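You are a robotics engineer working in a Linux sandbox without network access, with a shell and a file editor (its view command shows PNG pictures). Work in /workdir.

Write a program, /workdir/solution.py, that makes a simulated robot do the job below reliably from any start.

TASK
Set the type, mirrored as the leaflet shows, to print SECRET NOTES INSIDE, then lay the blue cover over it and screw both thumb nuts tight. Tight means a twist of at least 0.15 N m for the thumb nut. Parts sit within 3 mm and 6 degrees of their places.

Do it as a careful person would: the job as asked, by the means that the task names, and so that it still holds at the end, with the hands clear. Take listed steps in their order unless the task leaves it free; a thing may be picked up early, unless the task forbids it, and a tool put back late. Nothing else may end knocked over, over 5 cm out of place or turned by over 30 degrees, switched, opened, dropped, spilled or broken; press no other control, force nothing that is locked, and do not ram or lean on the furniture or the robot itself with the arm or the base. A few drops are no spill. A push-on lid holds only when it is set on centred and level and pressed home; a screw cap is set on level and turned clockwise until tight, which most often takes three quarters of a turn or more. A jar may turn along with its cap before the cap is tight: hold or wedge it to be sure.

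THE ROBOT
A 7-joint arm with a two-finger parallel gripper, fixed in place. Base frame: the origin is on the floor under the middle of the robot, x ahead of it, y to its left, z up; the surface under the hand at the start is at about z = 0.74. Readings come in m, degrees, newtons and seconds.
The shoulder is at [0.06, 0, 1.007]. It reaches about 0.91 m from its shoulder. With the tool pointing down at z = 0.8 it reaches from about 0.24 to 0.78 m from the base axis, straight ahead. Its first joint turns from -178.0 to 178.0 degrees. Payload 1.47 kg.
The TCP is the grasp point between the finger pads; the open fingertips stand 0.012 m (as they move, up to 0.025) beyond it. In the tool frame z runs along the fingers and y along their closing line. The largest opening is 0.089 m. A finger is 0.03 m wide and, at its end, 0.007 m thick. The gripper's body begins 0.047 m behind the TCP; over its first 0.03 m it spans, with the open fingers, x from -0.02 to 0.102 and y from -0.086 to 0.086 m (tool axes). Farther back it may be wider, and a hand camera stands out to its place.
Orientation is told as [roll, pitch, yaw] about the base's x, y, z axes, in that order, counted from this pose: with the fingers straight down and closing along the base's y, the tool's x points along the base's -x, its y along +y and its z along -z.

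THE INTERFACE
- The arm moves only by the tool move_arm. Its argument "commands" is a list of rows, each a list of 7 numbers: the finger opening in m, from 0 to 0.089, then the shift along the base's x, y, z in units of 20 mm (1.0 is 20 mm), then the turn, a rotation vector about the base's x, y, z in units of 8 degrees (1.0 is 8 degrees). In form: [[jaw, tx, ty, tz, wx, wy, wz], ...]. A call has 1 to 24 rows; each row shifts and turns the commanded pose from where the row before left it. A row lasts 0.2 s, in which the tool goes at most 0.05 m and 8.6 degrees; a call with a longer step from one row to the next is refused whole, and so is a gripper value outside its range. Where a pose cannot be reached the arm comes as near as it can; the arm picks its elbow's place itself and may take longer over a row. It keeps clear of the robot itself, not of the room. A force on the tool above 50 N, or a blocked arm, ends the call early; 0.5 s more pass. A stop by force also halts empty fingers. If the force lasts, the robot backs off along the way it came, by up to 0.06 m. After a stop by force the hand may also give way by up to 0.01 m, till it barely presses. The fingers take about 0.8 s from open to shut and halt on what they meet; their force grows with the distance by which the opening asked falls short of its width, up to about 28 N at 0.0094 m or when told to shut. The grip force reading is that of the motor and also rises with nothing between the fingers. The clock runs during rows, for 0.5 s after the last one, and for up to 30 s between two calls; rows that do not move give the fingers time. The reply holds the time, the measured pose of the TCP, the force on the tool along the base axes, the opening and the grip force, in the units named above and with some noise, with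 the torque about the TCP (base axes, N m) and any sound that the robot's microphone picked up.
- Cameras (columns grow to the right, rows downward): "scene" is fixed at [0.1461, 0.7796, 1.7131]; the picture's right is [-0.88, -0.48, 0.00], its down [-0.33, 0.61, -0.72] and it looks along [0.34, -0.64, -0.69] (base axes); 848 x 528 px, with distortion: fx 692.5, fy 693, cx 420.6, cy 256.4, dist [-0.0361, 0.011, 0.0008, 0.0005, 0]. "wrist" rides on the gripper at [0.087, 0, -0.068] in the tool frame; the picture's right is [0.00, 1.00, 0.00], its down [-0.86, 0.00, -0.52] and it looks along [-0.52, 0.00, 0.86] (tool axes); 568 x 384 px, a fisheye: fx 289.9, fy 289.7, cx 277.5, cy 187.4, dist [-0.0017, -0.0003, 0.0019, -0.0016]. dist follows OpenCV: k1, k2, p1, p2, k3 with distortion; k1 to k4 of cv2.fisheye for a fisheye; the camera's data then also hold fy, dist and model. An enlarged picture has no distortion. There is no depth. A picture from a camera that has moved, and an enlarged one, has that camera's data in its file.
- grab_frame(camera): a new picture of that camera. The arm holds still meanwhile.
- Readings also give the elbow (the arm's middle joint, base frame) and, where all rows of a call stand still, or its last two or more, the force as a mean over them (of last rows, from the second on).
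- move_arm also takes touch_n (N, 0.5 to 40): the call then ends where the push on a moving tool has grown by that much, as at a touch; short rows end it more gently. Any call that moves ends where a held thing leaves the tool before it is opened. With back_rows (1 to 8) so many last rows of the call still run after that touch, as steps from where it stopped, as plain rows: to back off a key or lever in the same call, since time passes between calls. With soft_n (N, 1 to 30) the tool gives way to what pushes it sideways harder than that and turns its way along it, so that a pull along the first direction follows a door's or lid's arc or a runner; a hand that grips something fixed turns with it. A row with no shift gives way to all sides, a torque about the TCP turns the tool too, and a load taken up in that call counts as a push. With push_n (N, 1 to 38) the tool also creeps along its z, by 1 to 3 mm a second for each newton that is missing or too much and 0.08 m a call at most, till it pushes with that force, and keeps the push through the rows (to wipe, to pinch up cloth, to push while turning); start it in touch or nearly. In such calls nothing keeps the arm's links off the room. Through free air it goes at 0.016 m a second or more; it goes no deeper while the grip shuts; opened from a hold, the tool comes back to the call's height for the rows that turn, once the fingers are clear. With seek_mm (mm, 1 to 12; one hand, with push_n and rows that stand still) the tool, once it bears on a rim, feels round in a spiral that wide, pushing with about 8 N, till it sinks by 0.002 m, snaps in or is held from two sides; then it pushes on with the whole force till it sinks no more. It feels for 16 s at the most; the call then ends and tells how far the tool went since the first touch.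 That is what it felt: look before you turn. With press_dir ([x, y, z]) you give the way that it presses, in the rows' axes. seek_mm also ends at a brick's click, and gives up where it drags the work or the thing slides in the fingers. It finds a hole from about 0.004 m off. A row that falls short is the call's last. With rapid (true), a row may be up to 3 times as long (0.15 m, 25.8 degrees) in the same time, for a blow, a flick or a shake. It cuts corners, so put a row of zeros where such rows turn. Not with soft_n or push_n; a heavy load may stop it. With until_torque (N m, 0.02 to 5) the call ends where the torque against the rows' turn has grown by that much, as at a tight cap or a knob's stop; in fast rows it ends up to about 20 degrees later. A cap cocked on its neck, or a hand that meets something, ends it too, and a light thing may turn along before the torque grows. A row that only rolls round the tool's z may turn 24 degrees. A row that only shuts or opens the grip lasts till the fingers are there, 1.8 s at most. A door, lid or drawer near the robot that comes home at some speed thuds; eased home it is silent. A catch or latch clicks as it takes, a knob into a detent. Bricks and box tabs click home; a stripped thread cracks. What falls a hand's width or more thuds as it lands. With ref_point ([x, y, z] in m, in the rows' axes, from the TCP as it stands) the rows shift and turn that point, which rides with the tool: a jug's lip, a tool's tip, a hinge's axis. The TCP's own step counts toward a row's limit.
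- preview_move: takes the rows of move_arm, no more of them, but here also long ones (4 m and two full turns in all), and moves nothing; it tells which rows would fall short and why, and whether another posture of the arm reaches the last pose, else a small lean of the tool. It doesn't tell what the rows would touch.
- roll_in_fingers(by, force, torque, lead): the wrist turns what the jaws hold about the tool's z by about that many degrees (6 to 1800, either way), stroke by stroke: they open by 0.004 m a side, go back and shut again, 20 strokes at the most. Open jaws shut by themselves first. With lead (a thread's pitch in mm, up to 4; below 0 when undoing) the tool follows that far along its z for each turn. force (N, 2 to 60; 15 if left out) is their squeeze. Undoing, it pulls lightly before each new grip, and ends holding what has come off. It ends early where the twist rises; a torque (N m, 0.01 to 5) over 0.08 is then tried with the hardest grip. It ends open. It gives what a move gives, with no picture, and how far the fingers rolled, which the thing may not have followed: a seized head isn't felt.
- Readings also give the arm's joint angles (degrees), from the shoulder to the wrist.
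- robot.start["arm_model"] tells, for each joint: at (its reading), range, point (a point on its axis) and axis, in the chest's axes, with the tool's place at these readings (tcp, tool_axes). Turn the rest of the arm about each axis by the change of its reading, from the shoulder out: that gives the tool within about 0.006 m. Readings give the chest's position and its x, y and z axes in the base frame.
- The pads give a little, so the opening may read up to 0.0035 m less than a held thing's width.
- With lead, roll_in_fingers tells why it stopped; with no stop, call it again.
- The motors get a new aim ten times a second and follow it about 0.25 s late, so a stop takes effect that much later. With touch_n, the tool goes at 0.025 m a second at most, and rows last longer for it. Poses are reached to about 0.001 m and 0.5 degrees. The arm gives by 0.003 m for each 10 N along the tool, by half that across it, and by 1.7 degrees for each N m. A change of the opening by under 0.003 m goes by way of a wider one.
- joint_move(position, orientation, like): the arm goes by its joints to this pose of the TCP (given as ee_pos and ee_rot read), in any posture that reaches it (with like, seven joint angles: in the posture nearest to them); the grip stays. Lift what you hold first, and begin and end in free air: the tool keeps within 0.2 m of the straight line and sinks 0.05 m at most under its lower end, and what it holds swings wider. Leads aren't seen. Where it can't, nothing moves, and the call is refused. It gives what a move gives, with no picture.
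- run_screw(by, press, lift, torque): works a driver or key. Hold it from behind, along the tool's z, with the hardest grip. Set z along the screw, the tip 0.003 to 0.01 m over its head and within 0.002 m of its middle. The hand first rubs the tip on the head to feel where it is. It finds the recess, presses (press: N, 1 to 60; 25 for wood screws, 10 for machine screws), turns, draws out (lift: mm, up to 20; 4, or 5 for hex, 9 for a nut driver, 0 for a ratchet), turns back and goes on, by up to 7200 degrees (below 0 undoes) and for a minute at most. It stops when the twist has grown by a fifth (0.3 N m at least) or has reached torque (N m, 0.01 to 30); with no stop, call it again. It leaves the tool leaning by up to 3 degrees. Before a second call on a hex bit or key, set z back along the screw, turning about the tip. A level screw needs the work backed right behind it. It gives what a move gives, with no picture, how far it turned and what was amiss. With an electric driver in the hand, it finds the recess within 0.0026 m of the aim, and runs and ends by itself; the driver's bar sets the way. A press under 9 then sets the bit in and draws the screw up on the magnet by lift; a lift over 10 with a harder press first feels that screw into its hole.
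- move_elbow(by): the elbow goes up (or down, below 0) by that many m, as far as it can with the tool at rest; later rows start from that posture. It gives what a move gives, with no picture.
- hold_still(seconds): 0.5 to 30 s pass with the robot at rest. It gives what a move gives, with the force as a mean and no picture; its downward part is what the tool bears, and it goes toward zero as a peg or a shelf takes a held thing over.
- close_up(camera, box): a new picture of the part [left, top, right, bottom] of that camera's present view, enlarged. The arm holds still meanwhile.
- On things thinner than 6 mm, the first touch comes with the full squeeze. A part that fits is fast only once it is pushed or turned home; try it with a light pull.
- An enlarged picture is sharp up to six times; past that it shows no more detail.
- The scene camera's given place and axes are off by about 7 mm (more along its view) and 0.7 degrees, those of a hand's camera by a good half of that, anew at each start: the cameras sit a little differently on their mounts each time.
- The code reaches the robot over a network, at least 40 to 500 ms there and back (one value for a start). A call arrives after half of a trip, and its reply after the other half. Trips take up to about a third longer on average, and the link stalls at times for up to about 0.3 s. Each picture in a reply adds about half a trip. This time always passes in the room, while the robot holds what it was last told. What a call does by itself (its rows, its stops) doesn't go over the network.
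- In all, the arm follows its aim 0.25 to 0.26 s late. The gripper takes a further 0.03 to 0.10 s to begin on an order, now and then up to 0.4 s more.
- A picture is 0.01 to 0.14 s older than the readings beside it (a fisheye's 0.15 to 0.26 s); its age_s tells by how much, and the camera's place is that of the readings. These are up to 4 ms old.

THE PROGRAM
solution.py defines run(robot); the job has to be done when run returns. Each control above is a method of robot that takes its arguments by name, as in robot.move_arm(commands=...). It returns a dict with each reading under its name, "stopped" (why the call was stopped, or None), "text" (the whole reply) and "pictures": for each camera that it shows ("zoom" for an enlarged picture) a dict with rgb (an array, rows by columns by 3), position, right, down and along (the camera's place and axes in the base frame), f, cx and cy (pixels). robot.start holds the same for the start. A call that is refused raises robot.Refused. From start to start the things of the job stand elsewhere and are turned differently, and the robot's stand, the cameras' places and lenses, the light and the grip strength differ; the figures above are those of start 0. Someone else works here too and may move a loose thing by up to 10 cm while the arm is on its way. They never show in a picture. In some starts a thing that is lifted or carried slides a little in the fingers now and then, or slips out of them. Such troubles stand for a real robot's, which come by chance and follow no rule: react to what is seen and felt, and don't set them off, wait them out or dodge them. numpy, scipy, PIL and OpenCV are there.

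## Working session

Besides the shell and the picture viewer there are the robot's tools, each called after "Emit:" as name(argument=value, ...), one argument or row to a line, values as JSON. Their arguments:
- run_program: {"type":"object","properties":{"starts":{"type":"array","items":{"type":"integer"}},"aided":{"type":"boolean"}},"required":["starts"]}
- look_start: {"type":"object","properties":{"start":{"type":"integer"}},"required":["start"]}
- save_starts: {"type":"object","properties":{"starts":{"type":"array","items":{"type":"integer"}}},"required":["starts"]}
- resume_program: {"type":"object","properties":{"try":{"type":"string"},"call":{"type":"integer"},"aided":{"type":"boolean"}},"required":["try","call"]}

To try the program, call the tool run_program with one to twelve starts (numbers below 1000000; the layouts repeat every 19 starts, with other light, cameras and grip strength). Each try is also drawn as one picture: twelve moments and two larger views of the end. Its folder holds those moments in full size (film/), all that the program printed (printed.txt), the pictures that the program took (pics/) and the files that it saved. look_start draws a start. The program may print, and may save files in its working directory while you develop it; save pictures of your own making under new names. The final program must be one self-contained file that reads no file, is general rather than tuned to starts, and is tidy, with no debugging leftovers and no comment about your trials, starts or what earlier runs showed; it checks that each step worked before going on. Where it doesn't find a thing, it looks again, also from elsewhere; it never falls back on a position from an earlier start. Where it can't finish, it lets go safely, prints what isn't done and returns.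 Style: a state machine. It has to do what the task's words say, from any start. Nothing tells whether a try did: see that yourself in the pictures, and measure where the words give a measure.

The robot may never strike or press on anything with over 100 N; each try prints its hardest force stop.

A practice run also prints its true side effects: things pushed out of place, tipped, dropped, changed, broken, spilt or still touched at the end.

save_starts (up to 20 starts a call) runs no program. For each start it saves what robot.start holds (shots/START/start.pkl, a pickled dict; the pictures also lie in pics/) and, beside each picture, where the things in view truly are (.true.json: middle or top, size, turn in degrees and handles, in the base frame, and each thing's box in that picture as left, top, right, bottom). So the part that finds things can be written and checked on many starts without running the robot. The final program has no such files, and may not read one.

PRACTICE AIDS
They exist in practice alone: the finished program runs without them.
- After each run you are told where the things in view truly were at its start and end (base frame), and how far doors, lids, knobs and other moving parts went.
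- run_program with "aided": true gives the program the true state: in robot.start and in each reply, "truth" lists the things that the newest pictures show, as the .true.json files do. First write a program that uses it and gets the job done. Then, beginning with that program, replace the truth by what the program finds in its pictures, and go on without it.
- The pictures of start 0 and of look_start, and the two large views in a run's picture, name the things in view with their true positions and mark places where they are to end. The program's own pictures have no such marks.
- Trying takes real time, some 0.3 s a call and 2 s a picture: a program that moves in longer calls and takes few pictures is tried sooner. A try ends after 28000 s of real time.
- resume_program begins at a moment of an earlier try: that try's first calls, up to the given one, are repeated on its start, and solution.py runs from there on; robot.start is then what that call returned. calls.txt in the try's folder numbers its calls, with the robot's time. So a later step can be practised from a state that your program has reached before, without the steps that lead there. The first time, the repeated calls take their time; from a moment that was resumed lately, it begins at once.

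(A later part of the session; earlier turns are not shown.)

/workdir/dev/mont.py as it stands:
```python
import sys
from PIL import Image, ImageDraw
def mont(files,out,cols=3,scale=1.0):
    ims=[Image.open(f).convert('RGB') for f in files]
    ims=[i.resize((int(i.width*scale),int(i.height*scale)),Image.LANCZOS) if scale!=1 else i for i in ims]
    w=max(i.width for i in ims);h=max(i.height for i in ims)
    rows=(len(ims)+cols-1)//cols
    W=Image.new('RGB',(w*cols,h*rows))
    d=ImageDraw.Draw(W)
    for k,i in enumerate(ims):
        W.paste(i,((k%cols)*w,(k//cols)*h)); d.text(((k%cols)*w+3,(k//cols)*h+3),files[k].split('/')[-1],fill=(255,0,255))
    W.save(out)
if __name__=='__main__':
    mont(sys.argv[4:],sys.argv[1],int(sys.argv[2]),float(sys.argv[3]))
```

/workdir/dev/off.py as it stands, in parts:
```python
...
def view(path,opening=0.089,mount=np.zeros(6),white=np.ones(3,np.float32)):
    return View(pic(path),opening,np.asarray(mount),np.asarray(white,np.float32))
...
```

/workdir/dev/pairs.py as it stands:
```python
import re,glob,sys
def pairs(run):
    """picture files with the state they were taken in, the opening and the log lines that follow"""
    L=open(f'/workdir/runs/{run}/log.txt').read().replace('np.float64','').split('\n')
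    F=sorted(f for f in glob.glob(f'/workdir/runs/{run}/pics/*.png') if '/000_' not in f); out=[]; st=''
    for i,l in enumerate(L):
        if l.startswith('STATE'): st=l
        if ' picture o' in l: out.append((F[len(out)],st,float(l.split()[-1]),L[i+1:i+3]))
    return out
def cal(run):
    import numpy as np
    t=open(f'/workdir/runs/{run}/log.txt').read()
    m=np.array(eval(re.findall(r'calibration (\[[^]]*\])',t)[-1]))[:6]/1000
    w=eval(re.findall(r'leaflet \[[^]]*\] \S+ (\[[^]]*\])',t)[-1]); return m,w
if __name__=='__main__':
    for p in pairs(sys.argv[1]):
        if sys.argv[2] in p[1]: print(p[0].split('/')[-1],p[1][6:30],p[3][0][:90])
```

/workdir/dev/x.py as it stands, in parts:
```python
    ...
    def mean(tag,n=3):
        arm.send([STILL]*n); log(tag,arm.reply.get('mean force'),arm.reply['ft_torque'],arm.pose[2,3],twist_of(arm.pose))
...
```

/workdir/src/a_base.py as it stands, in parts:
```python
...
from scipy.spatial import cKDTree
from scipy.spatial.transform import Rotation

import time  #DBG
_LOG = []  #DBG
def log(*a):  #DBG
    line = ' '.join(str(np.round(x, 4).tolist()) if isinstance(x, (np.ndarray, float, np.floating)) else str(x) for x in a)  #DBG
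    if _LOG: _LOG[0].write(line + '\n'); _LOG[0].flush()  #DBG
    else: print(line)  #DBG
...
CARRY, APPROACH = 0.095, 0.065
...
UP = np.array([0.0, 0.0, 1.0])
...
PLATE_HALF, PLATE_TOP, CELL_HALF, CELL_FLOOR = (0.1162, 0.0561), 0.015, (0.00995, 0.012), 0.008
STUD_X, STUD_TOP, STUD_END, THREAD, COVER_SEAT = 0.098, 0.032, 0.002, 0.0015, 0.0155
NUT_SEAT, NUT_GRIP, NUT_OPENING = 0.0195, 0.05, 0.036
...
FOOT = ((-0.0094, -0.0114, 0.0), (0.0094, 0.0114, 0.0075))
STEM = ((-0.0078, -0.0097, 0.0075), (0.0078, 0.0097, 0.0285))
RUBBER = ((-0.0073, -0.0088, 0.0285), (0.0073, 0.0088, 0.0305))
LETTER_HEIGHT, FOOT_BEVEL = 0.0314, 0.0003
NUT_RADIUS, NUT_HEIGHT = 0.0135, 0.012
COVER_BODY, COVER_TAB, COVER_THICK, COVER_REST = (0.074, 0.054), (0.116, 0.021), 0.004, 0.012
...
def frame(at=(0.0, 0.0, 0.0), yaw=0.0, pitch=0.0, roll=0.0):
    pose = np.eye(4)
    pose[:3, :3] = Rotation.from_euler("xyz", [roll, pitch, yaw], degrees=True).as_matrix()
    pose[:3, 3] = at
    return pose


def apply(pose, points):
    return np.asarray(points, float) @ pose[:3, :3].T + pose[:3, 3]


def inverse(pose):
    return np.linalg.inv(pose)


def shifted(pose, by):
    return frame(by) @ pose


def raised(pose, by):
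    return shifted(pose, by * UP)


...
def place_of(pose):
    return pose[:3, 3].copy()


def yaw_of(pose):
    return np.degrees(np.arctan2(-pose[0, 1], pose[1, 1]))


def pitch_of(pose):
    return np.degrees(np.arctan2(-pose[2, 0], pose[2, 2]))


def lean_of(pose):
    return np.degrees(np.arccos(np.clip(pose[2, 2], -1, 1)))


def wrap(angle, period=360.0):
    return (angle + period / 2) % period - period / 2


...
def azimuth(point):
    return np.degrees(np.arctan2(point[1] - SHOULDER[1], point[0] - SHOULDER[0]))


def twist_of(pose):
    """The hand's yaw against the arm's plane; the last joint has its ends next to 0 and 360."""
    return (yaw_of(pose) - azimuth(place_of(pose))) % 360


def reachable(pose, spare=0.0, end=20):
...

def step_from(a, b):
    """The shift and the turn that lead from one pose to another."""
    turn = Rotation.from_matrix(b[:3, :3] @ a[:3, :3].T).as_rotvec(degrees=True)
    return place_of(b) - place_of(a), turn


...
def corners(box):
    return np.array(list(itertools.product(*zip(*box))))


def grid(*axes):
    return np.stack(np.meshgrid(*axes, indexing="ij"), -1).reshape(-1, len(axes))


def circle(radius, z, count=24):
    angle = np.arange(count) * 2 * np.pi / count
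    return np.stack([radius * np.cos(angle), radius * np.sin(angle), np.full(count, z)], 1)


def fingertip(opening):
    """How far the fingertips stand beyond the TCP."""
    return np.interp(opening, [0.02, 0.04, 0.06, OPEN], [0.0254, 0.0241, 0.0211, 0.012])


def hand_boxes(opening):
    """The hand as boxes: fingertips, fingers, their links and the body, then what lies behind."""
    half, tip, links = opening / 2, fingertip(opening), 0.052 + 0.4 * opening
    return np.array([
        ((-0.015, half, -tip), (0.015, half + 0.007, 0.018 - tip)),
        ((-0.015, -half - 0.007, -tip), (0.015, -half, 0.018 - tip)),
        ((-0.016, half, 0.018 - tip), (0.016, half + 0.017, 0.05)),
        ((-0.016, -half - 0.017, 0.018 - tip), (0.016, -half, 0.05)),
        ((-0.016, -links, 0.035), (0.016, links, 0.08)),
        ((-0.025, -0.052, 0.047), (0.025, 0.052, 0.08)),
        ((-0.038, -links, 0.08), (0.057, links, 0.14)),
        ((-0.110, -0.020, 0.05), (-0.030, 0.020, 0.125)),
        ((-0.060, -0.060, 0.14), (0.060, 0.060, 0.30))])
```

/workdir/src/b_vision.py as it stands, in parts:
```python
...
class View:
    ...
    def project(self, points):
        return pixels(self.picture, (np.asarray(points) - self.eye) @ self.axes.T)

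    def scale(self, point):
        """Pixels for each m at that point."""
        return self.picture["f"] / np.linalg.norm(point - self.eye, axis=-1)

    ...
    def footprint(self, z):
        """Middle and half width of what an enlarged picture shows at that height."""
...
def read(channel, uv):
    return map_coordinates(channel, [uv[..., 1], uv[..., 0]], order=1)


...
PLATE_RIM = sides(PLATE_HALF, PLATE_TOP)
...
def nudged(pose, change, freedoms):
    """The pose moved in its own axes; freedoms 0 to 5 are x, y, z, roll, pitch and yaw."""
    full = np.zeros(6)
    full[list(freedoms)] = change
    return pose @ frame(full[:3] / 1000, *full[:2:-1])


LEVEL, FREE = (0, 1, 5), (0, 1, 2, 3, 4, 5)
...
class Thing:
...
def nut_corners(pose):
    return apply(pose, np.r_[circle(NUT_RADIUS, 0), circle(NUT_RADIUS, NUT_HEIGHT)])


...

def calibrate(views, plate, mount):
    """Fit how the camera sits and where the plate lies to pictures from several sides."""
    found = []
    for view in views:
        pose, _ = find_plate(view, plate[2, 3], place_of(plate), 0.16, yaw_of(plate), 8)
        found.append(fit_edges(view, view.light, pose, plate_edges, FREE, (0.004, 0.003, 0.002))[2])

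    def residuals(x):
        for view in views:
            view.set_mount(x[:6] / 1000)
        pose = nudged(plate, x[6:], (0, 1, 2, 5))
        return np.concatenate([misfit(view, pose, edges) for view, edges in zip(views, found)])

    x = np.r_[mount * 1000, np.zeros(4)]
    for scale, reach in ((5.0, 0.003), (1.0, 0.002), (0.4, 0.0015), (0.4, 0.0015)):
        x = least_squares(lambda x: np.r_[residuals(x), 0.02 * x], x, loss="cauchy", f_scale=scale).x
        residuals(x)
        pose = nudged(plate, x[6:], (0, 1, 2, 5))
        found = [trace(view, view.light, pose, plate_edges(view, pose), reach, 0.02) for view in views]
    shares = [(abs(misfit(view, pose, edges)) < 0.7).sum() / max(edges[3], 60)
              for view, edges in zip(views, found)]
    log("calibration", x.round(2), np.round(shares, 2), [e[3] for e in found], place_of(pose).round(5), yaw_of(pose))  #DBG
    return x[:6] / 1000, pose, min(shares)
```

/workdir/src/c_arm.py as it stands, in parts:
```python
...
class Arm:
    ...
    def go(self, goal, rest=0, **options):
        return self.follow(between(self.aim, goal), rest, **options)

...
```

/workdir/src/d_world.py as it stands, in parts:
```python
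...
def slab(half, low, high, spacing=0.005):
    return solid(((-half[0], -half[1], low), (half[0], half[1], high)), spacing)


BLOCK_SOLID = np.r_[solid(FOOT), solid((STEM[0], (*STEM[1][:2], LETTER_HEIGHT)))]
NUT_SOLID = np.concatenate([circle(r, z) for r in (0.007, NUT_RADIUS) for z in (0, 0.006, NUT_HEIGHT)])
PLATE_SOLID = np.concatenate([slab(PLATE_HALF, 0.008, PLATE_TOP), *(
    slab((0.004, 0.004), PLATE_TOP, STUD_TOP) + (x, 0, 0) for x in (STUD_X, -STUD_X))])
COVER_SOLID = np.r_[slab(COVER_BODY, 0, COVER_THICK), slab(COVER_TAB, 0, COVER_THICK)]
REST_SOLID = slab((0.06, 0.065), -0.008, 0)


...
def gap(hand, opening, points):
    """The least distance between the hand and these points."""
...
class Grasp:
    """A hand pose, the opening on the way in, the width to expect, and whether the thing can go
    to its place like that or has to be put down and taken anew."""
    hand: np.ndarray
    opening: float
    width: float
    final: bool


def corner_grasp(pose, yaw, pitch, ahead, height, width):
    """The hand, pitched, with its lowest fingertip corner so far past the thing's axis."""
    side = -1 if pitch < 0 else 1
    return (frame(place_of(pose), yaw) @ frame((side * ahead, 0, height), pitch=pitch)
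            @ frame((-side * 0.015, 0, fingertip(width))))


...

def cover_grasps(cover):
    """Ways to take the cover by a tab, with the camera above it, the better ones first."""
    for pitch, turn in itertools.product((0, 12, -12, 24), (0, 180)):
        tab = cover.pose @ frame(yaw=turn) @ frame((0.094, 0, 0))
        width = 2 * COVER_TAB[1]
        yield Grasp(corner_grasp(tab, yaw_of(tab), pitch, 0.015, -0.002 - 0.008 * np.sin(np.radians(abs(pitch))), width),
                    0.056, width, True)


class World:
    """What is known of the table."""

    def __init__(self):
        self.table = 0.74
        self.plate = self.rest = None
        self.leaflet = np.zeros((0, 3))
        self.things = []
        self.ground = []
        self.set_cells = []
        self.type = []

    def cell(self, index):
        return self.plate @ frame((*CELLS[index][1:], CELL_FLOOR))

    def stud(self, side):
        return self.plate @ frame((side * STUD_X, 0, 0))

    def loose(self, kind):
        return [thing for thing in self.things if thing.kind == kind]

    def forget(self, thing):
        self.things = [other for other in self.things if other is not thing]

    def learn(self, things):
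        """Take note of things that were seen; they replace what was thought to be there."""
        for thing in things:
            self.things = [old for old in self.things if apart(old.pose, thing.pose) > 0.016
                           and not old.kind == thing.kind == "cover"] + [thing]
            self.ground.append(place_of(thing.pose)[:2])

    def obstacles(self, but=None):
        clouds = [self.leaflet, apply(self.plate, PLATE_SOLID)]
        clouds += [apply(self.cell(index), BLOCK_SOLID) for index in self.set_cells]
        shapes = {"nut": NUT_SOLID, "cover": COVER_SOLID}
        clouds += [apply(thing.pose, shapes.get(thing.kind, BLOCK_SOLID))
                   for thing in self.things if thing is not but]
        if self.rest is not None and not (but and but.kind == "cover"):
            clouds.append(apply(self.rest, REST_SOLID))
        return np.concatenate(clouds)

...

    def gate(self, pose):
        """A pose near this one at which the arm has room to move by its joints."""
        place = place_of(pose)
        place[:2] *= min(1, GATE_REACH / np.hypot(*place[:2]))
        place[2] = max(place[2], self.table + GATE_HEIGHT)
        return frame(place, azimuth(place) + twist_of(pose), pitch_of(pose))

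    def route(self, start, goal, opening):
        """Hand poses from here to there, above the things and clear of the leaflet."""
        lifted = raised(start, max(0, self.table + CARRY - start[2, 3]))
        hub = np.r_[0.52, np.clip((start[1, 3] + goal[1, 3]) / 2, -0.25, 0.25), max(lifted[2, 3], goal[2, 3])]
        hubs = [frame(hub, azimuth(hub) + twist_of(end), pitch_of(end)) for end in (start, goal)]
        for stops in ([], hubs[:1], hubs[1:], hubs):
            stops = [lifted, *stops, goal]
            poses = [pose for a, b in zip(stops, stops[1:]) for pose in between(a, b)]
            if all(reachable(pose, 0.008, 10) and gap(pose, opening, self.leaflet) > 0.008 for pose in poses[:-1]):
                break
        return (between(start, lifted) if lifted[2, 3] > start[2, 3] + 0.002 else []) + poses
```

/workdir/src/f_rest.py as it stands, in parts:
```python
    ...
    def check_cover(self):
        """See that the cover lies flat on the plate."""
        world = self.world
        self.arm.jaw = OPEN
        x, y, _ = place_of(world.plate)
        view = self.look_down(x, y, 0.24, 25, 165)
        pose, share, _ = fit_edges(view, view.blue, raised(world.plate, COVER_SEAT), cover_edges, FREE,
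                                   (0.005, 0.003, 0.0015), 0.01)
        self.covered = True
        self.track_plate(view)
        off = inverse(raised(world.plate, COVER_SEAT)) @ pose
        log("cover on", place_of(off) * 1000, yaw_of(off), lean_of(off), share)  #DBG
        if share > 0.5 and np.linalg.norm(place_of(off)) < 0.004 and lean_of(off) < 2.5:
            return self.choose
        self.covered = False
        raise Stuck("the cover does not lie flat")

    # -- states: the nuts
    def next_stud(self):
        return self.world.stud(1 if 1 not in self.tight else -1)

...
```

```bash
cd /workdir; for r in 1 2; do echo == $r; sed -n '/STATE check_type/,$p' runs/021_start$r/log.txt | grep -v '^in cell' | cut -c1-210 | grep -v '^   #.*picture' | tail -22; done
```

```text
== 1
held cover [-96.3241, 0.1358, -20.946] -0.122 -0.3723 1.6863 share 0.3071 140 at [566.1427, 82.5097, 758.8336] -90.6179 -0.5061
   #513 t 883.8 [0.5638, -0.0135, 0.8038] [-0.3, -0.2, -90.6] e [-1.5, 0.6, -1.0] F [-0.8, 0.6, -0.7] Tz -0.01 w 0.0422 q [-11, 20, 10, 120, -6, 40, -87]
STATE lay_cover 1191 ('cover', [0.7118, 0.08, 0.7518], -90)
   #514 t 885.0 [0.564, -0.0134, 0.8041] [-0.3, -0.2, -90.6] e [-0.7, 1.0, -0.2] F [-0.2, 0.9, -0.7] Tz -0.03 w 0.0422 q [-11, 20, 10, 120, -6, 40, -87]
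held cover [-94.3646, 0.0744, -21.7178] -0.1129 0.0532 0.2971 share 0.7823 147 at [564.9367, 80.7337, 781.963] -90.6851 -0.0978
type 9 [-0.1997, 0.0451, -0.0625] [0.21, -0.12, 0.17, -0.02, 0.21, 0.08, -0.04, 0.01, -0.18, 0.0, 0.13, 0.14, -0.11, -0.1, -0.65, 0.08, -0.38, -0.06]
   #516 t 886.9 [0.5632, -0.0144, 0.8017] [-0.2, -0.1, -90.6] e [-1.3, -0.0, 0.0] F [0.7, 0.0, -0.4] Tz -0.02 w 0.0422 q [-11, 21, 10, 120, -6, 40, -87]
   #517 t 888.1 [0.5645, -0.0147, 0.8013] [0.2, 0.0, -91.2] e [-0.8, -0.4, -0.4] F [0.3, -0.4, -0.4] Tz 0.02 w 0.0422 q [-11, 21, 10, 120, -5, 39, -87]
   #518 t 889.1 [0.564, -0.0137, 0.8017] [0.2, -0.2, -90.5] e [-1.3, 0.4, -0.2] F [0.4, 0.6, -0.7] Tz 0.01 w 0.0422 q [-11, 20, 10, 120, -6, 39, -87]
   #519 t 890.2 [0.5652, -0.0144, 0.8017] [0.6, 0.0, -91.0] e [-0.4, 0.1, -0.2] F [-0.1, 0.2, -0.6] Tz -0.04 w 0.0422 q [-11, 20, 10, 120, -6, 39, -87]
   #520 t 891.2 [0.5644, -0.0144, 0.8017] [-0.1, 0.0, -90.5] e [-0.8, 0.1, -0.2] F [0.1, 0.4, -1.3] Tz 0.02 w 0.0422 q [-11, 21, 10, 120, -6, 40, -87]
   #521 t 892.3 [0.5655, -0.0141, 0.8016] [0.3, 0.2, -91.0] e [0.3, 0.3, -0.3] F [0.1, 0.0, -1.0] Tz -0.03 w 0.0422 q [-11, 21, 10, 120, -5, 39, -87]
   #522 t 893.3 [0.5635, -0.0145, 0.8022] [0.5, -0.3, -90.7] e [-1.1, 0.1, 0.3] F [1.2, 0.6, -1.1] Tz 0.0 w 0.0422 q [-11, 20, 10, 121, -6, 39, -87]
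   #523 t 894.4 [0.5652, -0.0147, 0.8018] [0.2, 0.1, -90.7] e [-0.0, -0.2, 0.2] F [-1.0, -0.4, -1.5] Tz -0.01 w 0.0422 q [-11, 21, 10, 120, -5, 40, -87]
   #524 t 895.4 [0.564, -0.0144, 0.8015] [0.2, 0.0, -90.6] e [-0.8, -0.1, -0.1] F [-0.2, 0.8, -0.1] Tz 0.0 w 0.0422 q [-11, 20, 10, 120, -5, 39, -87]
aim error [-0.5056, -0.0498, -0.1859] [0.0549, 0.0916, 0.1805]
   #525 t 898.7 [0.5644, -0.0143, 0.7798] [0.2, 0.0, -90.7] e [0.0, 0.0, 0.0] F [0.6, 1.0, 0.2] Tz 0.0 w 0.0422 q [-11, 23, 10, 121, -6, 36, -87] stopped in row 13: the force on the tool changed by as much as w
cover lowered [-0.1056, 0.0502, 2.6141] [0.055, 0.0915, 0.0805]
held cover [-96.7796, -0.0904, -21.0816] 0.0295 -0.64 1.3444 share 0.3121 141 at [565.522, 82.5011, 758.9212] -90.7137 -0.6249
   #527 t 901.5 [0.5641, -0.0144, 0.8049] [0.2, 0.1, -90.7] e [-0.3, -0.1, 0.2] F [-0.5, -0.3, -0.3] Tz 0.01 w 0.0422 q [-12, 20, 10, 120, -5, 40, -87]
STATE lay_cover 1231 ('cover', [0.7118, 0.08, 0.7518], -90)
STATE return_cover 1231 ('cover', [0.7118, 0.08, 0.7518], -90)
== 2
highest 0.0349
   #526 t 909.9 [0.5204, -0.0151, 0.8043] [0.1, -0.6, -89.8] e [-1.0, -0.5, -0.5] F [-0.2, -0.5, -0.8] Tz -0.02 w 0.0421 q [-7, 13, 5, 130, -3, 36, -90]
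STATE lay_cover 1230 ('cover', [0.6623, 0.0794, 0.7521], -90)
   #527 t 911.1 [0.5184, -0.0144, 0.8041] [-0.1, -0.2, -89.8] e [-1.8, 0.2, -0.3] F [-0.3, -0.1, -0.5] Tz 0.01 w 0.0421 q [-7, 13, 5, 131, -2, 36, -90]
held cover [-94.7398, -0.0877, -21.045] 0.1671 0.3268 0.363 share 0.8121 149 at [518.0018, 80.3137, 782.3168] -89.6329 0.0526
type 9 [0.0741, 0.1922, 0.0702] [0.4, -0.36, 0.17, 0.0, -0.05, 0.01, -0.14, -0.07, -0.15, 0.1, 0.14, 0.11, 0.13, -0.01, -0.09, 0.03, -0.17, -0.01]
   #529 t 913.2 [0.5206, -0.0154, 0.8017] [-0.1, -0.2, -89.8] e [-0.1, -0.4, -0.1] F [-0.6, 0.1, -0.7] Tz 0.03 w 0.0421 q [-7, 14, 5, 130, -2, 36, -90]
   #530 t 914.3 [0.5205, -0.0153, 0.8018] [-0.1, -0.2, -89.8] e [-0.2, -0.6, -0.0] F [-0.3, 0.4, -0.4] Tz -0.02 w 0.0421 q [-7, 14, 5, 130, -2, 36, -90]
   #531 t 915.4 [0.5208, -0.0155, 0.8014] [0.3, -0.6, -89.9] e [0.0, -1.0, -0.4] F [-0.3, 0.4, -0.8] Tz 0.0 w 0.0421 q [-7, 14, 5, 131, -3, 36, -90]
   #532 t 916.4 [0.5208, -0.0155, 0.8012] [0.1, -0.2, -89.9] e [0.1, -1.3, -0.9] F [0.5, -0.2, -1.2] Tz -0.02 w 0.0421 q [-7, 14, 5, 130, -2, 36, -90]
   #533 t 917.5 [0.5203, -0.0146, 0.8009] [0.1, -0.2, -89.9] e [-0.3, -0.7, -1.5] F [0.4, -0.3, -0.1] Tz 0.01 w 0.0421 q [-7, 14, 5, 130, -2, 36, -90]
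   #534 t 918.6 [0.5209, -0.0154, 0.8022] [0.2, -0.2, -89.9] e [0.0, -1.3, -0.8] F [0.2, 0.7, -1.3] Tz 0.01 w 0.0421 q [-7, 14, 5, 130, -2, 36, -90]
   #535 t 919.8 [0.5206, -0.0149, 0.8029] [0.3, -0.8, -89.9] e [-0.1, -1.0, 0.2] F [-0.7, -0.4, -1.0] Tz -0.01 w 0.0421 q [-7, 13, 5, 131, -3, 36, -89]
   #536 t 920.8 [0.5209, -0.0148, 0.8013] [0.1, -0.4, -89.9] e [0.1, -0.9, -0.7] F [-0.5, 0.0, -0.2] Tz 0.01 w 0.0421 q [-7, 14, 5, 130, -3, 36, -90]
   #537 t 921.9 [0.5206, -0.0147, 0.8026] [0.1, -0.4, -89.9] e [-0.0, -0.7, 0.3] F [0.3, -0.3, -0.7] Tz -0.01 w 0.0421 q [-7, 14, 5, 130, -3, 36, -90]
aim error [-0.0636, 0.2759, 0.8118] [-0.0738, 0.0589, -0.0537]
   #538 t 925.4 [0.5197, -0.0139, 0.7802] [0.1, -0.4, -89.9] e [0.0, 0.0, 0.0] F [-0.5, 0.2, -0.7] Tz -0.05 w 0.0421 q [-7, 16, 5, 131, -3, 33, -89] stopped in row 14: the force on the tool changed by as much a
cover lowered [-0.9636, 1.0759, 2.9118] [-0.0738, 0.0589, -0.0537]
held cover [-94.6965, -0.2354, -20.2223] 0.2273 0.7034 0.7036 share 0.3221 149 at [519.1838, 80.4215, 759.1172] -89.6734 0.2636
   #540 t 928.1 [0.5199, -0.014, 0.805] [0.0, -0.1, -89.9] e [0.1, -0.2, 0.2] F [0.6, 0.3, -0.4] Tz -0.02 w 0.0421 q [-7, 13, 6, 130, -2, 37, -90]
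STATE lay_cover 1272 ('cover', [0.6623, 0.0794, 0.7521], -90)
STATE return_cover 1272 ('cover', [0.6623, 0.0794, 0.7521], -90)
```

```bash
cd /workdir && for r in 3 6; do echo == $r; grep -nE "DROPPED|^STATE (survey|park)" runs/021_start$r/log.txt | cut -c1-80 | head -30; done; grep -c "^seek" runs/021_start*/log.txt; grep -c "^press" runs/021_start*/log.txt
```

```text
== 3
36:STATE survey 82 None
107:DROPPED S
261:DROPPED E
306:STATE park 461 ('E', [0.7106, -0.1623, 0.7396], 36)
357:STATE park 530 ('E', [0.4064, 0.1654, 0.7396], -154)
409:STATE park 605 ('E', [0.4041, 0.1649, 0.7396], -154)
462:STATE park 680 ('E', [0.4025, 0.1635, 0.7396], -154)
== 6
36:STATE survey 85 None
323:DROPPED N
365:STATE park 562 ('O', [0.7477, -0.2777, 0.7398], 107)
368:DROPPED O
375:STATE survey 571 ('O', [0.6751, -0.2998, 0.8441], 154)
438:STATE survey 661 ('O', [0.6751, -0.2998, 0.8441], 154)
528:STATE survey 794 ('O', [0.6751, -0.2998, 0.8441], 154)
591:STATE survey 893 ('O', [0.6751, -0.2998, 0.8441], 154)
680:STATE survey 1048 ('O', [0.6751, -0.2998, 0.8441], 154)
runs/021_start1/log.txt:3
runs/021_start2/log.txt:5
runs/021_start3/log.txt:1
runs/021_start6/log.txt:1
runs/021_start1/log.txt:9
runs/021_start2/log.txt:11
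runs/021_start3/log.txt:2
runs/021_start6/log.txt:4
```

```bash
cd /workdir && for r in 3 6; do grep -B3 DROPPED runs/021_start$r/log.txt | cut -c1-330 | grep -v '^--' | grep -E "stopped|DROP|left|slip"; python3 dev/pairs.py 021_start$r look_around; done; grep -h "DROPPED" runs/01[45]_start*/log.txt | wc -l; grep -c DROPPED runs/01[45]_start*/log.txt
```

```text
   #78 t 134.2 [0.5546, 0.0516, 0.8348] [0.0, -0.1, -82.1] e [0.0, 0.0, 0.0] F [0.1, -2.7, -0.2] Tz 0.03 w 0.0 q [13, 16, -7, 121, 3, 44, -94] stopped in row 14: the held thing left the tool; the commanded pose is now the measured one
DROPPED S
DROPPED E
104_zoom.png look_around 193 ('S', [0 seen [('E', 0.7158, -0.063, (-36.4), 0.967), ('N', 0.3969, 0.0483, (91.8), 0.969), ('N', 0
208_zoom.png look_around 398 ('E', [0 seen [('N', 0.3968, 0.0483, (92.4), 0.972), ('N', 0.3836, 0.093, (84.5), 0.975)]
   #207 t 418.8 [0.5812, -0.2905, 0.8357] [0.2, 0.2, -157.8] e [0.0, 0.0, 0.0] F [1.5, 1.3, 0.7] Tz 0.0 w 0.0002 q [-25, 32, -5, 95, 3, 52, -53] stopped in row 9: the held thing left the tool; the commanded pose is now the measured one
DROPPED N
   #231 t 472.0 [0.6751, -0.2998, 0.8441] [-0.1, 14.8, 153.9] e [0.0, 0.0, 0.0] F [0.4, 0.2, -0.1] Tz -0.01 w 0.0001 q [-20, 39, -7, 87, 7, 39, -4] stopped in row 9: the held thing left the tool; the commanded pose is now the measured one
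DROPPED O
205_zoom.png look_around 439 ('T', [0 seen [('I', 0.3676, 0.0816, (83.9), 0.979), ('S', 0.6259, 0.1124, (-50.0), 0.971), ('T', 0
215_zoom.png look_around 454 ('T', [0 seen [('I', 0.368, 0.0815, (83.9), 0.981), ('S', 0.6263, 0.1124, (-50.6), 0.972), ('T', 0.
247_zoom.png look_around 513 ('N', [0 seen [('E', 0.654, -0.455, (-166.7), 0.972), ('S', 0.4421, -0.3385, (3.6), 0.957), ('O', 0
273_zoom.png look_around 567 ('O', [0 seen [('E', 0.6542, -0.4554, (-166.8), 0.966), ('nut', 0.7958, -0.1945, (-0.0), 0.528)]
2
runs/014_start0/log.txt:0
runs/014_start1/log.txt:0
runs/014_start2/log.txt:0
runs/014_start3/log.txt:0
runs/014_start6/log.txt:0
runs/015_start0/log.txt:0
runs/015_start1/log.txt:0
runs/015_start2/log.txt:0
runs/015_start3/log.txt:0
runs/015_start4/log.txt:1
runs/015_start5/log.txt:1
```

```bash
cd /workdir && sed -n '252,262p' runs/021_start3/log.txt | cut -c1-250; python3 dev/mont.py dev/m.png 2 0.9 runs/021_start3/pics/{104,208}_zoom.png runs/021_start6/pics/{247,273}_zoom.png; ls runs/021_start3/pics | tail -8
```

```text
   #165 t 266.9 [0.5562, 0.1226, 0.8254] [0.0, -0.3, -90.3] e [0.0, 0.0, 0.0] F [0.2, 0.5, 1.0] Tz -0.02 w 0.0185 q [2, 19, 12, 118, -6, 44, -72] stopped in row 4: the force on the tool changed by as much as was asked; the commanded pose now lies on 
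   #166 t 267.9 [0.5569, 0.1224, 0.8342] [0.0, -0.3, -90.2] e [0.7, -0.2, -0.4] F [-0.1, 0.4, 0.0] Tz -0.03 w 0.0185 q [2, 18, 12, 117, -6, 45, -72]
   #167 t 269.0 [0.5568, 0.1217, 0.9097] [0.0, -0.3, -90.3] e [0.5, -0.9, 0.1] F [-0.3, 0.6, -0.4] Tz 0.03 w 0.0185 q [2, 12, 13, 113, -4, 56, -74]
   #168 t 272.0 [0.449, 0.0484, 0.9789] [-0.2, 34.2, -173.7] e [0.0, 0.0, 0.0] F [0.5, 0.6, 0.5] Tz 0.03 w 0.0 q [39, -43, -35, 159, -47, 30, 34] heard: thud stopped: the held thing left the tool; the commanded pose is now the measured one
   #169 t 272.8 [0.4494, 0.048, 0.9793] [-0.2, 34.2, -173.7] e [0.4, -0.4, 0.4] F [-0.5, 0.5, 0.5] Tz 0.01 w 0.0 q [39, -43, -35, 159, -47, 30, 34]
   #170 t 274.2 [0.4178, 0.079, 0.9633] [0.2, 39.8, -179.4] e [0.1, -0.7, 1.3] F [-0.2, 1.2, 0.3] Tz -0.01 w 0.0 q [30, -45, -20, 167, -56, 25, 55]
   #171 picture off [-0.0, -0.2, -0.0] opening 0.0
plate [519.7943, 79.5167] -90.194 share 0.8652
STATE dropped 396 ('E', [0.7159, -0.063, 0.7396], -36)
DROPPED E
   #172 t 276.3 [0.4177, 0.079, 0.9632] [0.2, 39.8, -179.5] e [-0.1, -0.7, 0.9] F [0.1, -0.3, 0.2] Tz 0.02 w 0.0 q [30, -45, -20, 167, -56, 25, 55]
346_zoom.json
346_zoom.png
357_zoom.json
357_zoom.png
367_zoom.json
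367_zoom.png
376_zoom.json
376_zoom.png
```

View /workdir/dev/m.png

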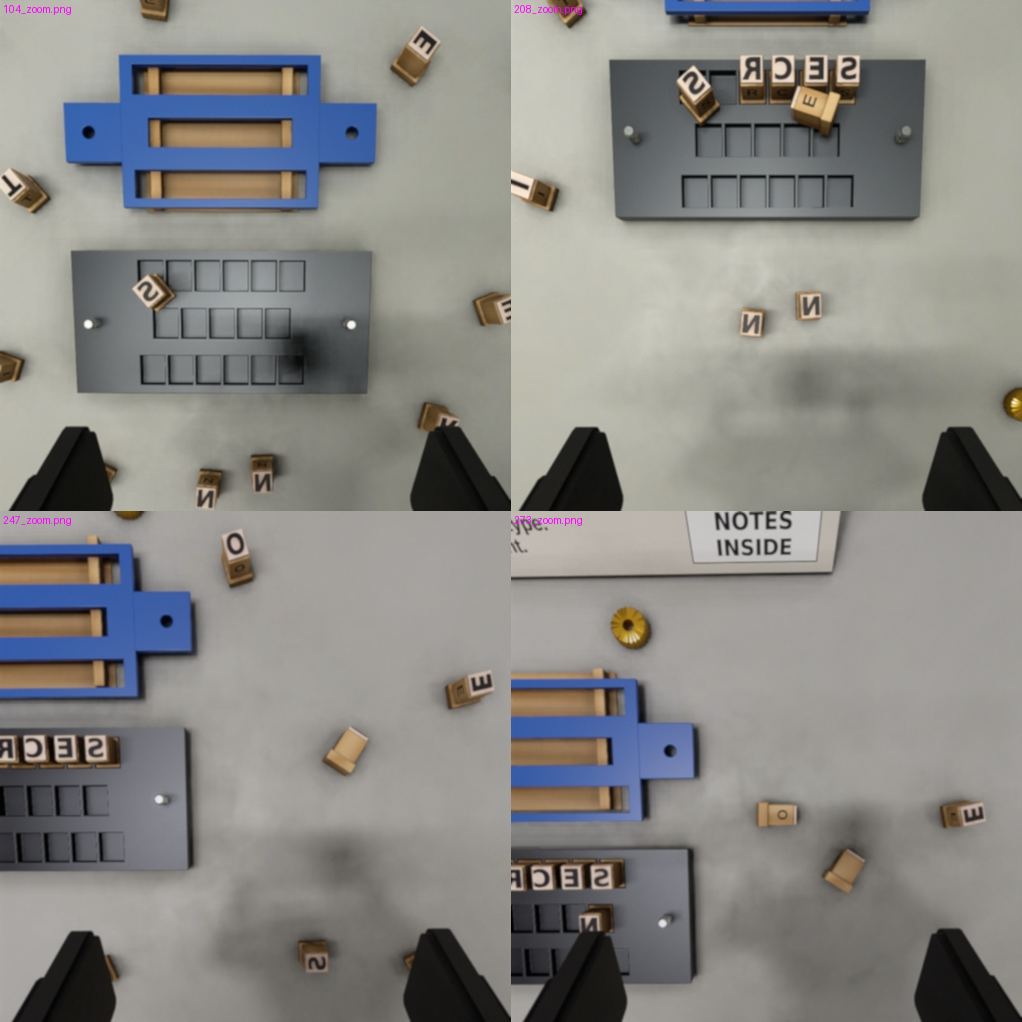

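```bash
cd /workdir && cp -r src dev/src_v1 && python3 - <<'E'
def sub(p,a,b,n=1):
    s=open(p).read(); assert s.count(a)>=1,(p,a); open(p,'w').write(s.replace(a,b) if n==0 else s.replace(a,b,n))
A,B,C,D,E,F=['src/'+x+'.py' for x in 'a_base b_vision c_arm d_world e_job f_rest'.split()]
sub(A,"from scipy.spatial.transform import Rotation\n","from scipy.spatial.transform import Rotation\nfrom scipy.special import expit\n")
sub(A,'''def step_from(''','''def is_sideways(pose):
    """Whether a steeply pitched hand points across the arm's plane, which keeps the wrist bent."""
    return pitch_of(pose) < 30 or 55 <= abs(twist_of(pose) - 180) <= 120


def step_from(''')
sub(A,'''        ((-0.060, -0.060, 0.14), (0.060, 0.060, 0.30))])
''','''        ((-0.060, -0.060, 0.14), (0.060, 0.060, 0.30))])


@cache
def hand_corners(opening):
    return np.concatenate([corners(box) for box in hand_boxes(opening)])


def lowest(pose, points):
    return apply(pose, points)[:, 2].min()
''')
sub(B,'''def calibrate(views''','''def find_blobs(view, warm, z):
    """The middles of the patches of wood or brass that could be a block or a nut."""
    chart, clear, points = view.chart(warm, *view.footprint(z), 0.001)
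    patches = cv2.morphologyEx(np.uint8((chart > 0.5) & clear), cv2.MORPH_OPEN, np.ones((5, 5)))
    _, _, stats, centres = cv2.connectedComponentsWithStats(patches)
    return [points[int(row), int(column)] for (column, row), area in zip(centres[1:], stats[1:, 4])
            if 70 < area < 2500]


STRAY_PARTS = {"stray block": (corners(FOOT), corners(STEM)), "stray nut": (nut_corners(np.eye(4)),)}
RUBBER_CORNERS = corners((RUBBER[0], (*RUBBER[1][:2], LETTER_HEIGHT)))
ATTITUDES = [(heading, lean, spin) for lean in (0, 25, 55, 94, 135, 180)
             for heading in range(0, 360, 24 if lean % 180 else 360) for spin in range(0, 180, 30)]


def inside(view, points, uv):
    """How many pixels deep these pixels lie in the silhouette of a convex thing."""
    hull = cv2.convexHull(np.float32(view.project(points)))[:, 0]
    normals = (np.roll(hull, -1, 0) - hull)[:, ::-1] * [-1, 1]
    normals /= np.linalg.norm(normals, axis=1, keepdims=True) + 1e-9
    return (uv @ normals.T - (hull * normals).sum(1)).min(1)


def warm_shape(view, kind, pose, uv, blur):
    """How far these pixels would show the wood or brass of a thing in that pose, from 0 to 1."""
    depth = np.max([inside(view, apply(pose, part), uv) for part in STRAY_PARTS[kind]], 0)
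    if kind == "stray block" and apply(inverse(pose), view.eye)[2] > STEM[1][2]:
        depth = np.minimum(depth, -inside(view, apply(pose, RUBBER_CORNERS), uv))
    return expit(depth / (blur * view.scale(place_of(pose))))


def fit_stray(evidence, near):
    """The block or nut, lying anyhow near that point, that explains what several views show.
    Each piece of evidence is a view, its unexplained warm pixels and the pixels that count."""
    disc = grid(*[np.arange(-0.03, 0.0301, 0.0013)] * 2)
    disc = disc[np.linalg.norm(disc, axis=1) < 0.03]
    for _ in range(3):
        windows = [view.project(near) + disc * view.scale(near) for view, _, _ in evidence]
        seen = [(view, uv[counts], read(warm, uv[counts])) for (view, warm, care), uv in zip(evidence, windows)
                for counts in [read(np.float32(care), uv) > 0.99]]
        middles = [(view, warm @ uv / warm.sum()) for view, uv, warm in seen if warm.sum() > 25]
        if len(middles) < 2:
            return None
        near = least_squares(lambda point: np.concatenate(
            [view.project(point) - middle for view, middle in middles] + [50 * (point - near)]), near).x
    warm = np.concatenate([part for _, _, part in seen])

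    def shape(kind, pose, blur):
        return np.concatenate([warm_shape(view, kind, pose, uv, blur) for view, uv, _ in seen])

    def refine(kind, pose):
        for blur in (0.0012, 0.0004):
            change = least_squares(lambda x: shape(kind, nudged(pose, x, FREE), blur) - warm, np.zeros(6),
                                   diff_step=None, x_scale=(1, 1, 1, 4, 4, 4), ftol=1e-3, max_nfev=20,
                                   jac=lambda x: jacobian(lambda x: shape(kind, nudged(pose, x, FREE), blur), x)).x
            pose = nudged(pose, change, FREE)
        model = shape(kind, pose, 0.0002)
        return Thing(kind, pose, 2 * (model @ warm) / (model @ model + warm @ warm))

    fits = []
    for kind, height, count in (("stray block", 0.013, 8), ("stray nut", NUT_HEIGHT / 2, 2)):
        poses = [frame(near, heading, lean) @ frame((0, 0, -height), spin) for heading, lean, spin in ATTITUDES
                 if kind == "stray block" or not spin]
        poses.sort(key=lambda pose: np.linalg.norm(shape(kind, pose, 0.0012) - warm))
        fits += [refine(kind, pose) for pose in poses[:count]]
    log("stray fits", [(f.kind[6], round(float(f.score), 3), round(lean_of(f.pose))) for f in fits])  #DBG
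    return max(fits, key=lambda fit: fit.score)


def jacobian(function, x, step=0.05):
    at = function(x)
    return np.transpose([(function(x + step * change) - at) / step for change in np.eye(len(x))])


def calibrate(views''')
sub(B,"diff_step=None, x_scale","x_scale")

sub(D,'''REST_SOLID = slab((0.06, 0.065), -0.008, 0)
''','''REST_HALF = (0.06, 0.065)
REST_SOLID = slab(REST_HALF, -0.008, 0)
SOLIDS = {"nut": NUT_SOLID, "stray nut": NUT_SOLID, "cover": COVER_SOLID}


def solid_of(kind):
    return SOLIDS.get(kind, BLOCK_SOLID)
''')
sub(D,'''    """A hand pose, the opening on the way in, the width to expect, and whether the thing can go
    to its place like that or has to be put down and taken anew."""
    hand: np.ndarray
    opening: float
    width: float
    final: bool
''','''    """A hand pose, the opening on the way in, the width to expect, and whether the thing can go
    to its place like that or has to be put down and taken anew. For a stray thing, the place is
    any on the table where it stands; its pose in the hand and the pitch to put it down are given."""
    hand: np.ndarray
    opening: float
    width: float
    final: bool
    hold: np.ndarray = None
    release: float = None
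''')
s=open(D).read()
a=s.index('def cover_grasps'); b=s.index('class World')
s=s[:a]+'''def cover_grasps(cover):
    """Ways to take the cover by a tab, with the camera above it, the better ones first."""
    for depth, pitch, turn in itertools.product((0.006, 0.002, -0.001), (0, 12, -12, 24), (0, 180)):
        tab = cover.pose @ frame(yaw=turn) @ frame((0.094, 0, 0))
        width = 2 * COVER_TAB[1]
        hand = corner_grasp(tab, yaw_of(tab), pitch, 0.015, -depth - 0.008 * np.sin(np.radians(abs(pitch))), width)
        yield Grasp(hand, 0.056, width, True)


def release_for(kind, hold, pitch):
    """The pitch at which to put down a stray thing, and whether it will then stand."""
    lean = np.degrees(np.arctan2(hold[0, 2], hold[2, 2]))
    period, slack = (180, 40) if kind == "stray nut" else (360, 22)
    releases = [pitch] if abs(hold[1, 2]) > 0.5 else range(-28, 67, 2)
    for rest in (0, 94, -94):
        for release in sorted(releases, key=lambda r: abs(wrap(lean + r - rest, period))):
            if abs(wrap(lean + release - rest, period)) > slack:
                break
            hand = frame(pitch=release)
            if lowest(hand, hand_corners(0.03)) > lowest(hand @ hold, solid_of(kind)) + 0.002:
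                return release, rest == 0 and abs(hold[1, 2]) < 0.5
    return pitch, False


def stray_grasps(stray):
    """Ways to take a thing that lies anyhow, first those by which it can be stood up."""
    pose, ranked = stray.pose, []
    if stray.kind == "stray nut":
        pose = frame(place_of(pose), np.degrees(np.arctan2(pose[1, 2], pose[0, 2])), lean_of(pose))
    points = apply(pose, solid_of(stray.kind))
    middle = (points.min(0) + points.max(0)) / 2
    ground = frame((*middle[:2], points[:, 2].min()))
    lines = [axis for axis in np.r_[pose[:3, :3].T, -pose[:3, :3].T] if abs(axis[2]) < 0.75]
    if stray.kind == "stray nut" and abs(pose[2, 2]) > 0.9:
        lines = circle(1, 0) @ pose[:3, :3].T
    for line in lines:
        yaw, roll = np.degrees([np.arctan2(-line[0], line[1]), np.arcsin(line[2])])
        aligned = frame(middle, yaw, roll=-roll) @ inverse(frame(middle, yaw)) @ pose
        for pitch, ahead, height in itertools.product(
                (0, -15, -25, 25, 40, 55), (0.015, 0.008, 0.0, 0.022, 0.03), (0.002, 0.008, 0.014, 0.02)):
            hand = corner_grasp(ground, yaw, pitch, ahead, height, 0.02)
            local = apply(inverse(hand), points)
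            pad = local[(abs(local[:, 0]) < 0.015) & (local[:, 2] > -fingertip(0.02))]
            if len(pad) < 0.2 * len(points):
                continue
            hand = hand @ frame((0, (pad[:, 1].min() + pad[:, 1].max()) / 2, 0))
            hold, width = inverse(hand) @ aligned, np.ptp(pad[:, 1])
            release, stands = release_for(stray.kind, hold, pitch)
            cost = (3 * (not stands) + 4 * (not is_sideways(hand)) + abs(roll) / 15 + abs(pitch) / 100
                    + 4 * max(0, 0.5 - len(pad) / len(points))
                    + stands * (1 - abs((frame(pitch=release) @ hold)[2, 2])) * 10)
            ranked += [(cost + extra, Grasp(hand, width + gape, width, stands, hold, release))
                       for gape, extra in ((0.016, 0), (0.007, 4))]
    return [grasp for _, grasp in sorted(ranked, key=lambda entry: entry[0])]


'''+s[b:]
open(D,'w').write(s)
sub(D,'''        self.type = []
''','''        self.type = []
        self.covered = False
        self.tight = []
        self.blobs = []
        self.foreign = []
''')
s=open(D).read()
a=s.index('    def obstacles('); b=s.index('    def gate(')
s=s[:a]+'''    def is_bare(self, pose):
        """Whether a place has bare table under it, as far as the big things go."""
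        spreads = [(self.plate, PLATE_HALF), (self.rest, REST_HALF)]
        spreads += [(cover.pose, half) for cover in self.loose("cover") for half in (COVER_BODY, COVER_TAB)]
        return all(under is None or (abs(apply(inverse(under), place_of(pose))[:2]) > half).any()
                   for under, half in spreads)

    def within_work(self, points, margin):
        """Whether these places lie among those where the job's things were seen."""
        area = cv2.convexHull(np.float32(self.ground + list(apply(self.plate, PLATE_RIM[::9, 0])[:, :2])) * 1000)
        return [cv2.pointPolygonTest(area, tuple(point[:2] * 1000), True) > -1000 * margin for point in points]

    def unexplained(self, view):
        """A picture's wood and brass that nothing known accounts for, and the pixels that count."""
        blocks = [self.cell(index) for index in self.set_cells]
        blocks += [thing.pose for thing in self.things if thing.kind not in SOLIDS]
        nuts = [thing.pose for thing in self.things if thing.kind.endswith("nut")]
        nuts += [raised(self.stud(side), NUT_SEAT) for side in self.tight]
        known = [self.leaflet, *map(block_corners, blocks), *map(nut_corners, nuts)]
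        bare = [apply(pose, RUBBER_CORNERS[1::2] * [0.8, 0.8, 1]) for pose in blocks if pose[2, 2] > 0.99]
        if self.rest is not None:
            known.append(apply(self.rest, slab(np.add(REST_HALF, 0.004), -COVER_REST, 0, 1)))
        bare += [apply(cover.pose @ frame((0, y, 0)), slab((COVER_BODY[0], 0.006), COVER_THICK, COVER_THICK, 1))
                 for cover in self.loose("cover") for y in (0.0185, -0.0185)]
        known, bare = (np.any([np.zeros(view.grey.shape), *map(view.silhouette, shapes)], 0) for shapes in (known, bare))
        size = 2 * round(0.0012 * view.scale(view.eye * [1, 1, 0] + self.table * UP)) + 1
        known = cv2.dilate(np.uint8(known), np.ones((size, size))) > 0
        warm = np.clip((view.warmth - 0.1) / 0.12, 0, 1)
        counts = (view.clear > 0) & (~known | bare & (warm > 0.8))
        return warm * counts, counts

    def obstacles(self, but=None):
        clouds = [self.leaflet, apply(self.plate, PLATE_SOLID)]
        clouds += [apply(self.cell(index), BLOCK_SOLID) for index in self.set_cells]
        clouds += [apply(thing.pose, solid_of(thing.kind)) for thing in self.things if thing is not but]
        clouds += [apply(raised(self.stud(side), NUT_SEAT), NUT_SOLID) for side in self.tight]
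        if self.covered:
            clouds.append(apply(raised(self.plate, COVER_SEAT), COVER_SOLID))
        if self.rest is not None:
            clouds.append(apply(self.rest, REST_SOLID))
        return np.concatenate(clouds)

    def has_room(self, hand, opening, obstacles, margin=0.003):
        """Whether the hand can come down to that pose and leave it again."""
        poses = [raised(hand, by) for by in (0, 0.02, APPROACH)]
        return (all(reachable(pose) for pose in poses)
                and lowest(hand, hand_corners(0.03)) > self.table - 0.0002
                and all(gap(pose, opening, obstacles) > margin for pose in poses[:2])
                and all(gap(pose, opening, self.leaflet) > 0.008 for pose in poses))

    def grasp_for(self, thing, margin=0.003, skip=0):
        """The best way to take a thing that has room, or a later one."""
        obstacles = self.obstacles(but=thing)
        ways = {"nut": nut_grasps, "cover": cover_grasps}.get(
            thing.kind, stray_grasps if thing.kind in STRAY_PARTS else block_grasps)
        roomy = (grasp for grasp in ways(thing) if self.has_room(grasp.hand, grasp.opening, obstacles, margin))
        return [None, *itertools.islice(roomy, skip + 1)][-1]

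    def free_places(self, near):
        """Places among the work, where there is table, that have room around them."""
        spots = grid(np.arange(0.36, 0.75, 0.015), np.arange(-0.6, 0.6, 0.015))
        spots = spots[self.within_work(spots, 0.01)]
        room = cKDTree(self.obstacles()[:, :2]).query(spots)[0]
        order = np.argsort(np.linalg.norm(spots - near[:2], axis=1) - 8 * np.minimum(room, 0.055))
        return [np.r_[spot, self.table] for spot in spots[order][room[order] > 0.025]]

    def parking(self, kind, hold, pitch, opening, near):
        """A hand pose that puts the held thing down where it is easy to take again."""
        obstacles, fallback = self.obstacles(), None
        hanging = frame(pitch=pitch) @ hold
        points = apply(hanging, solid_of(kind))
        underside = frame((*points.mean(0)[:2], points[:, 2].min()), round(yaw_of(hanging) / 90) * 90)
        checks = 0
        for spot, twist in itertools.product(self.free_places(near), (180, 225, 135, 270, 90, 0)):
            hand = frame(spot, azimuth(spot) + twist) @ inverse(underside) @ frame(pitch=pitch)
            if 50 < twist_of(hand) < 310 and is_sideways(hand) and self.has_room(hand, opening, obstacles, 0.008):
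                fallback, checks = hand if fallback is None else fallback, checks + 1
                again = self.grasp_for(Thing(kind, hand @ hold), 0.001 if kind in STRAY_PARTS else 0.008)
                if again and again.final and reachable(shifted(again.hand, 0.03 * spot * [1, 1, 0])):
                    return hand
                if checks > (8 if kind in STRAY_PARTS else 60):
                    break
        return fallback

'''+s[b:]
open(D,'w').write(s)
sub(D,'''        for stops in ([], hubs[:1], hubs[1:], hubs):
''','''        ways = [[], hubs[:1], hubs[1:], hubs]
        if max(pitch_of(start), pitch_of(goal)) > 30 and abs(twist_of(start) - twist_of(goal)) > 30:
            upright = [frame(place_of(end), yaw_of(end), min(15, pitch_of(end))) for end in (lifted, goal)]
            ways = [upright, upright[:1], upright[1:]] + ways
        for stops in ways:
''')
for p in (E,F):
    s=open(p).read()
    s=s.replace("        self.covered = False\n        self.tight = []\n","        self.unsure = False\n")
    s=s.replace("self.covered","self.world.covered").replace("self.tight","self.world.tight")
    open(p,'w').write(s)
E
grep -n "self.world.covered\|self.world.tight" src/e_job.py src/f_rest.py | wc -l
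```

```text
11
```

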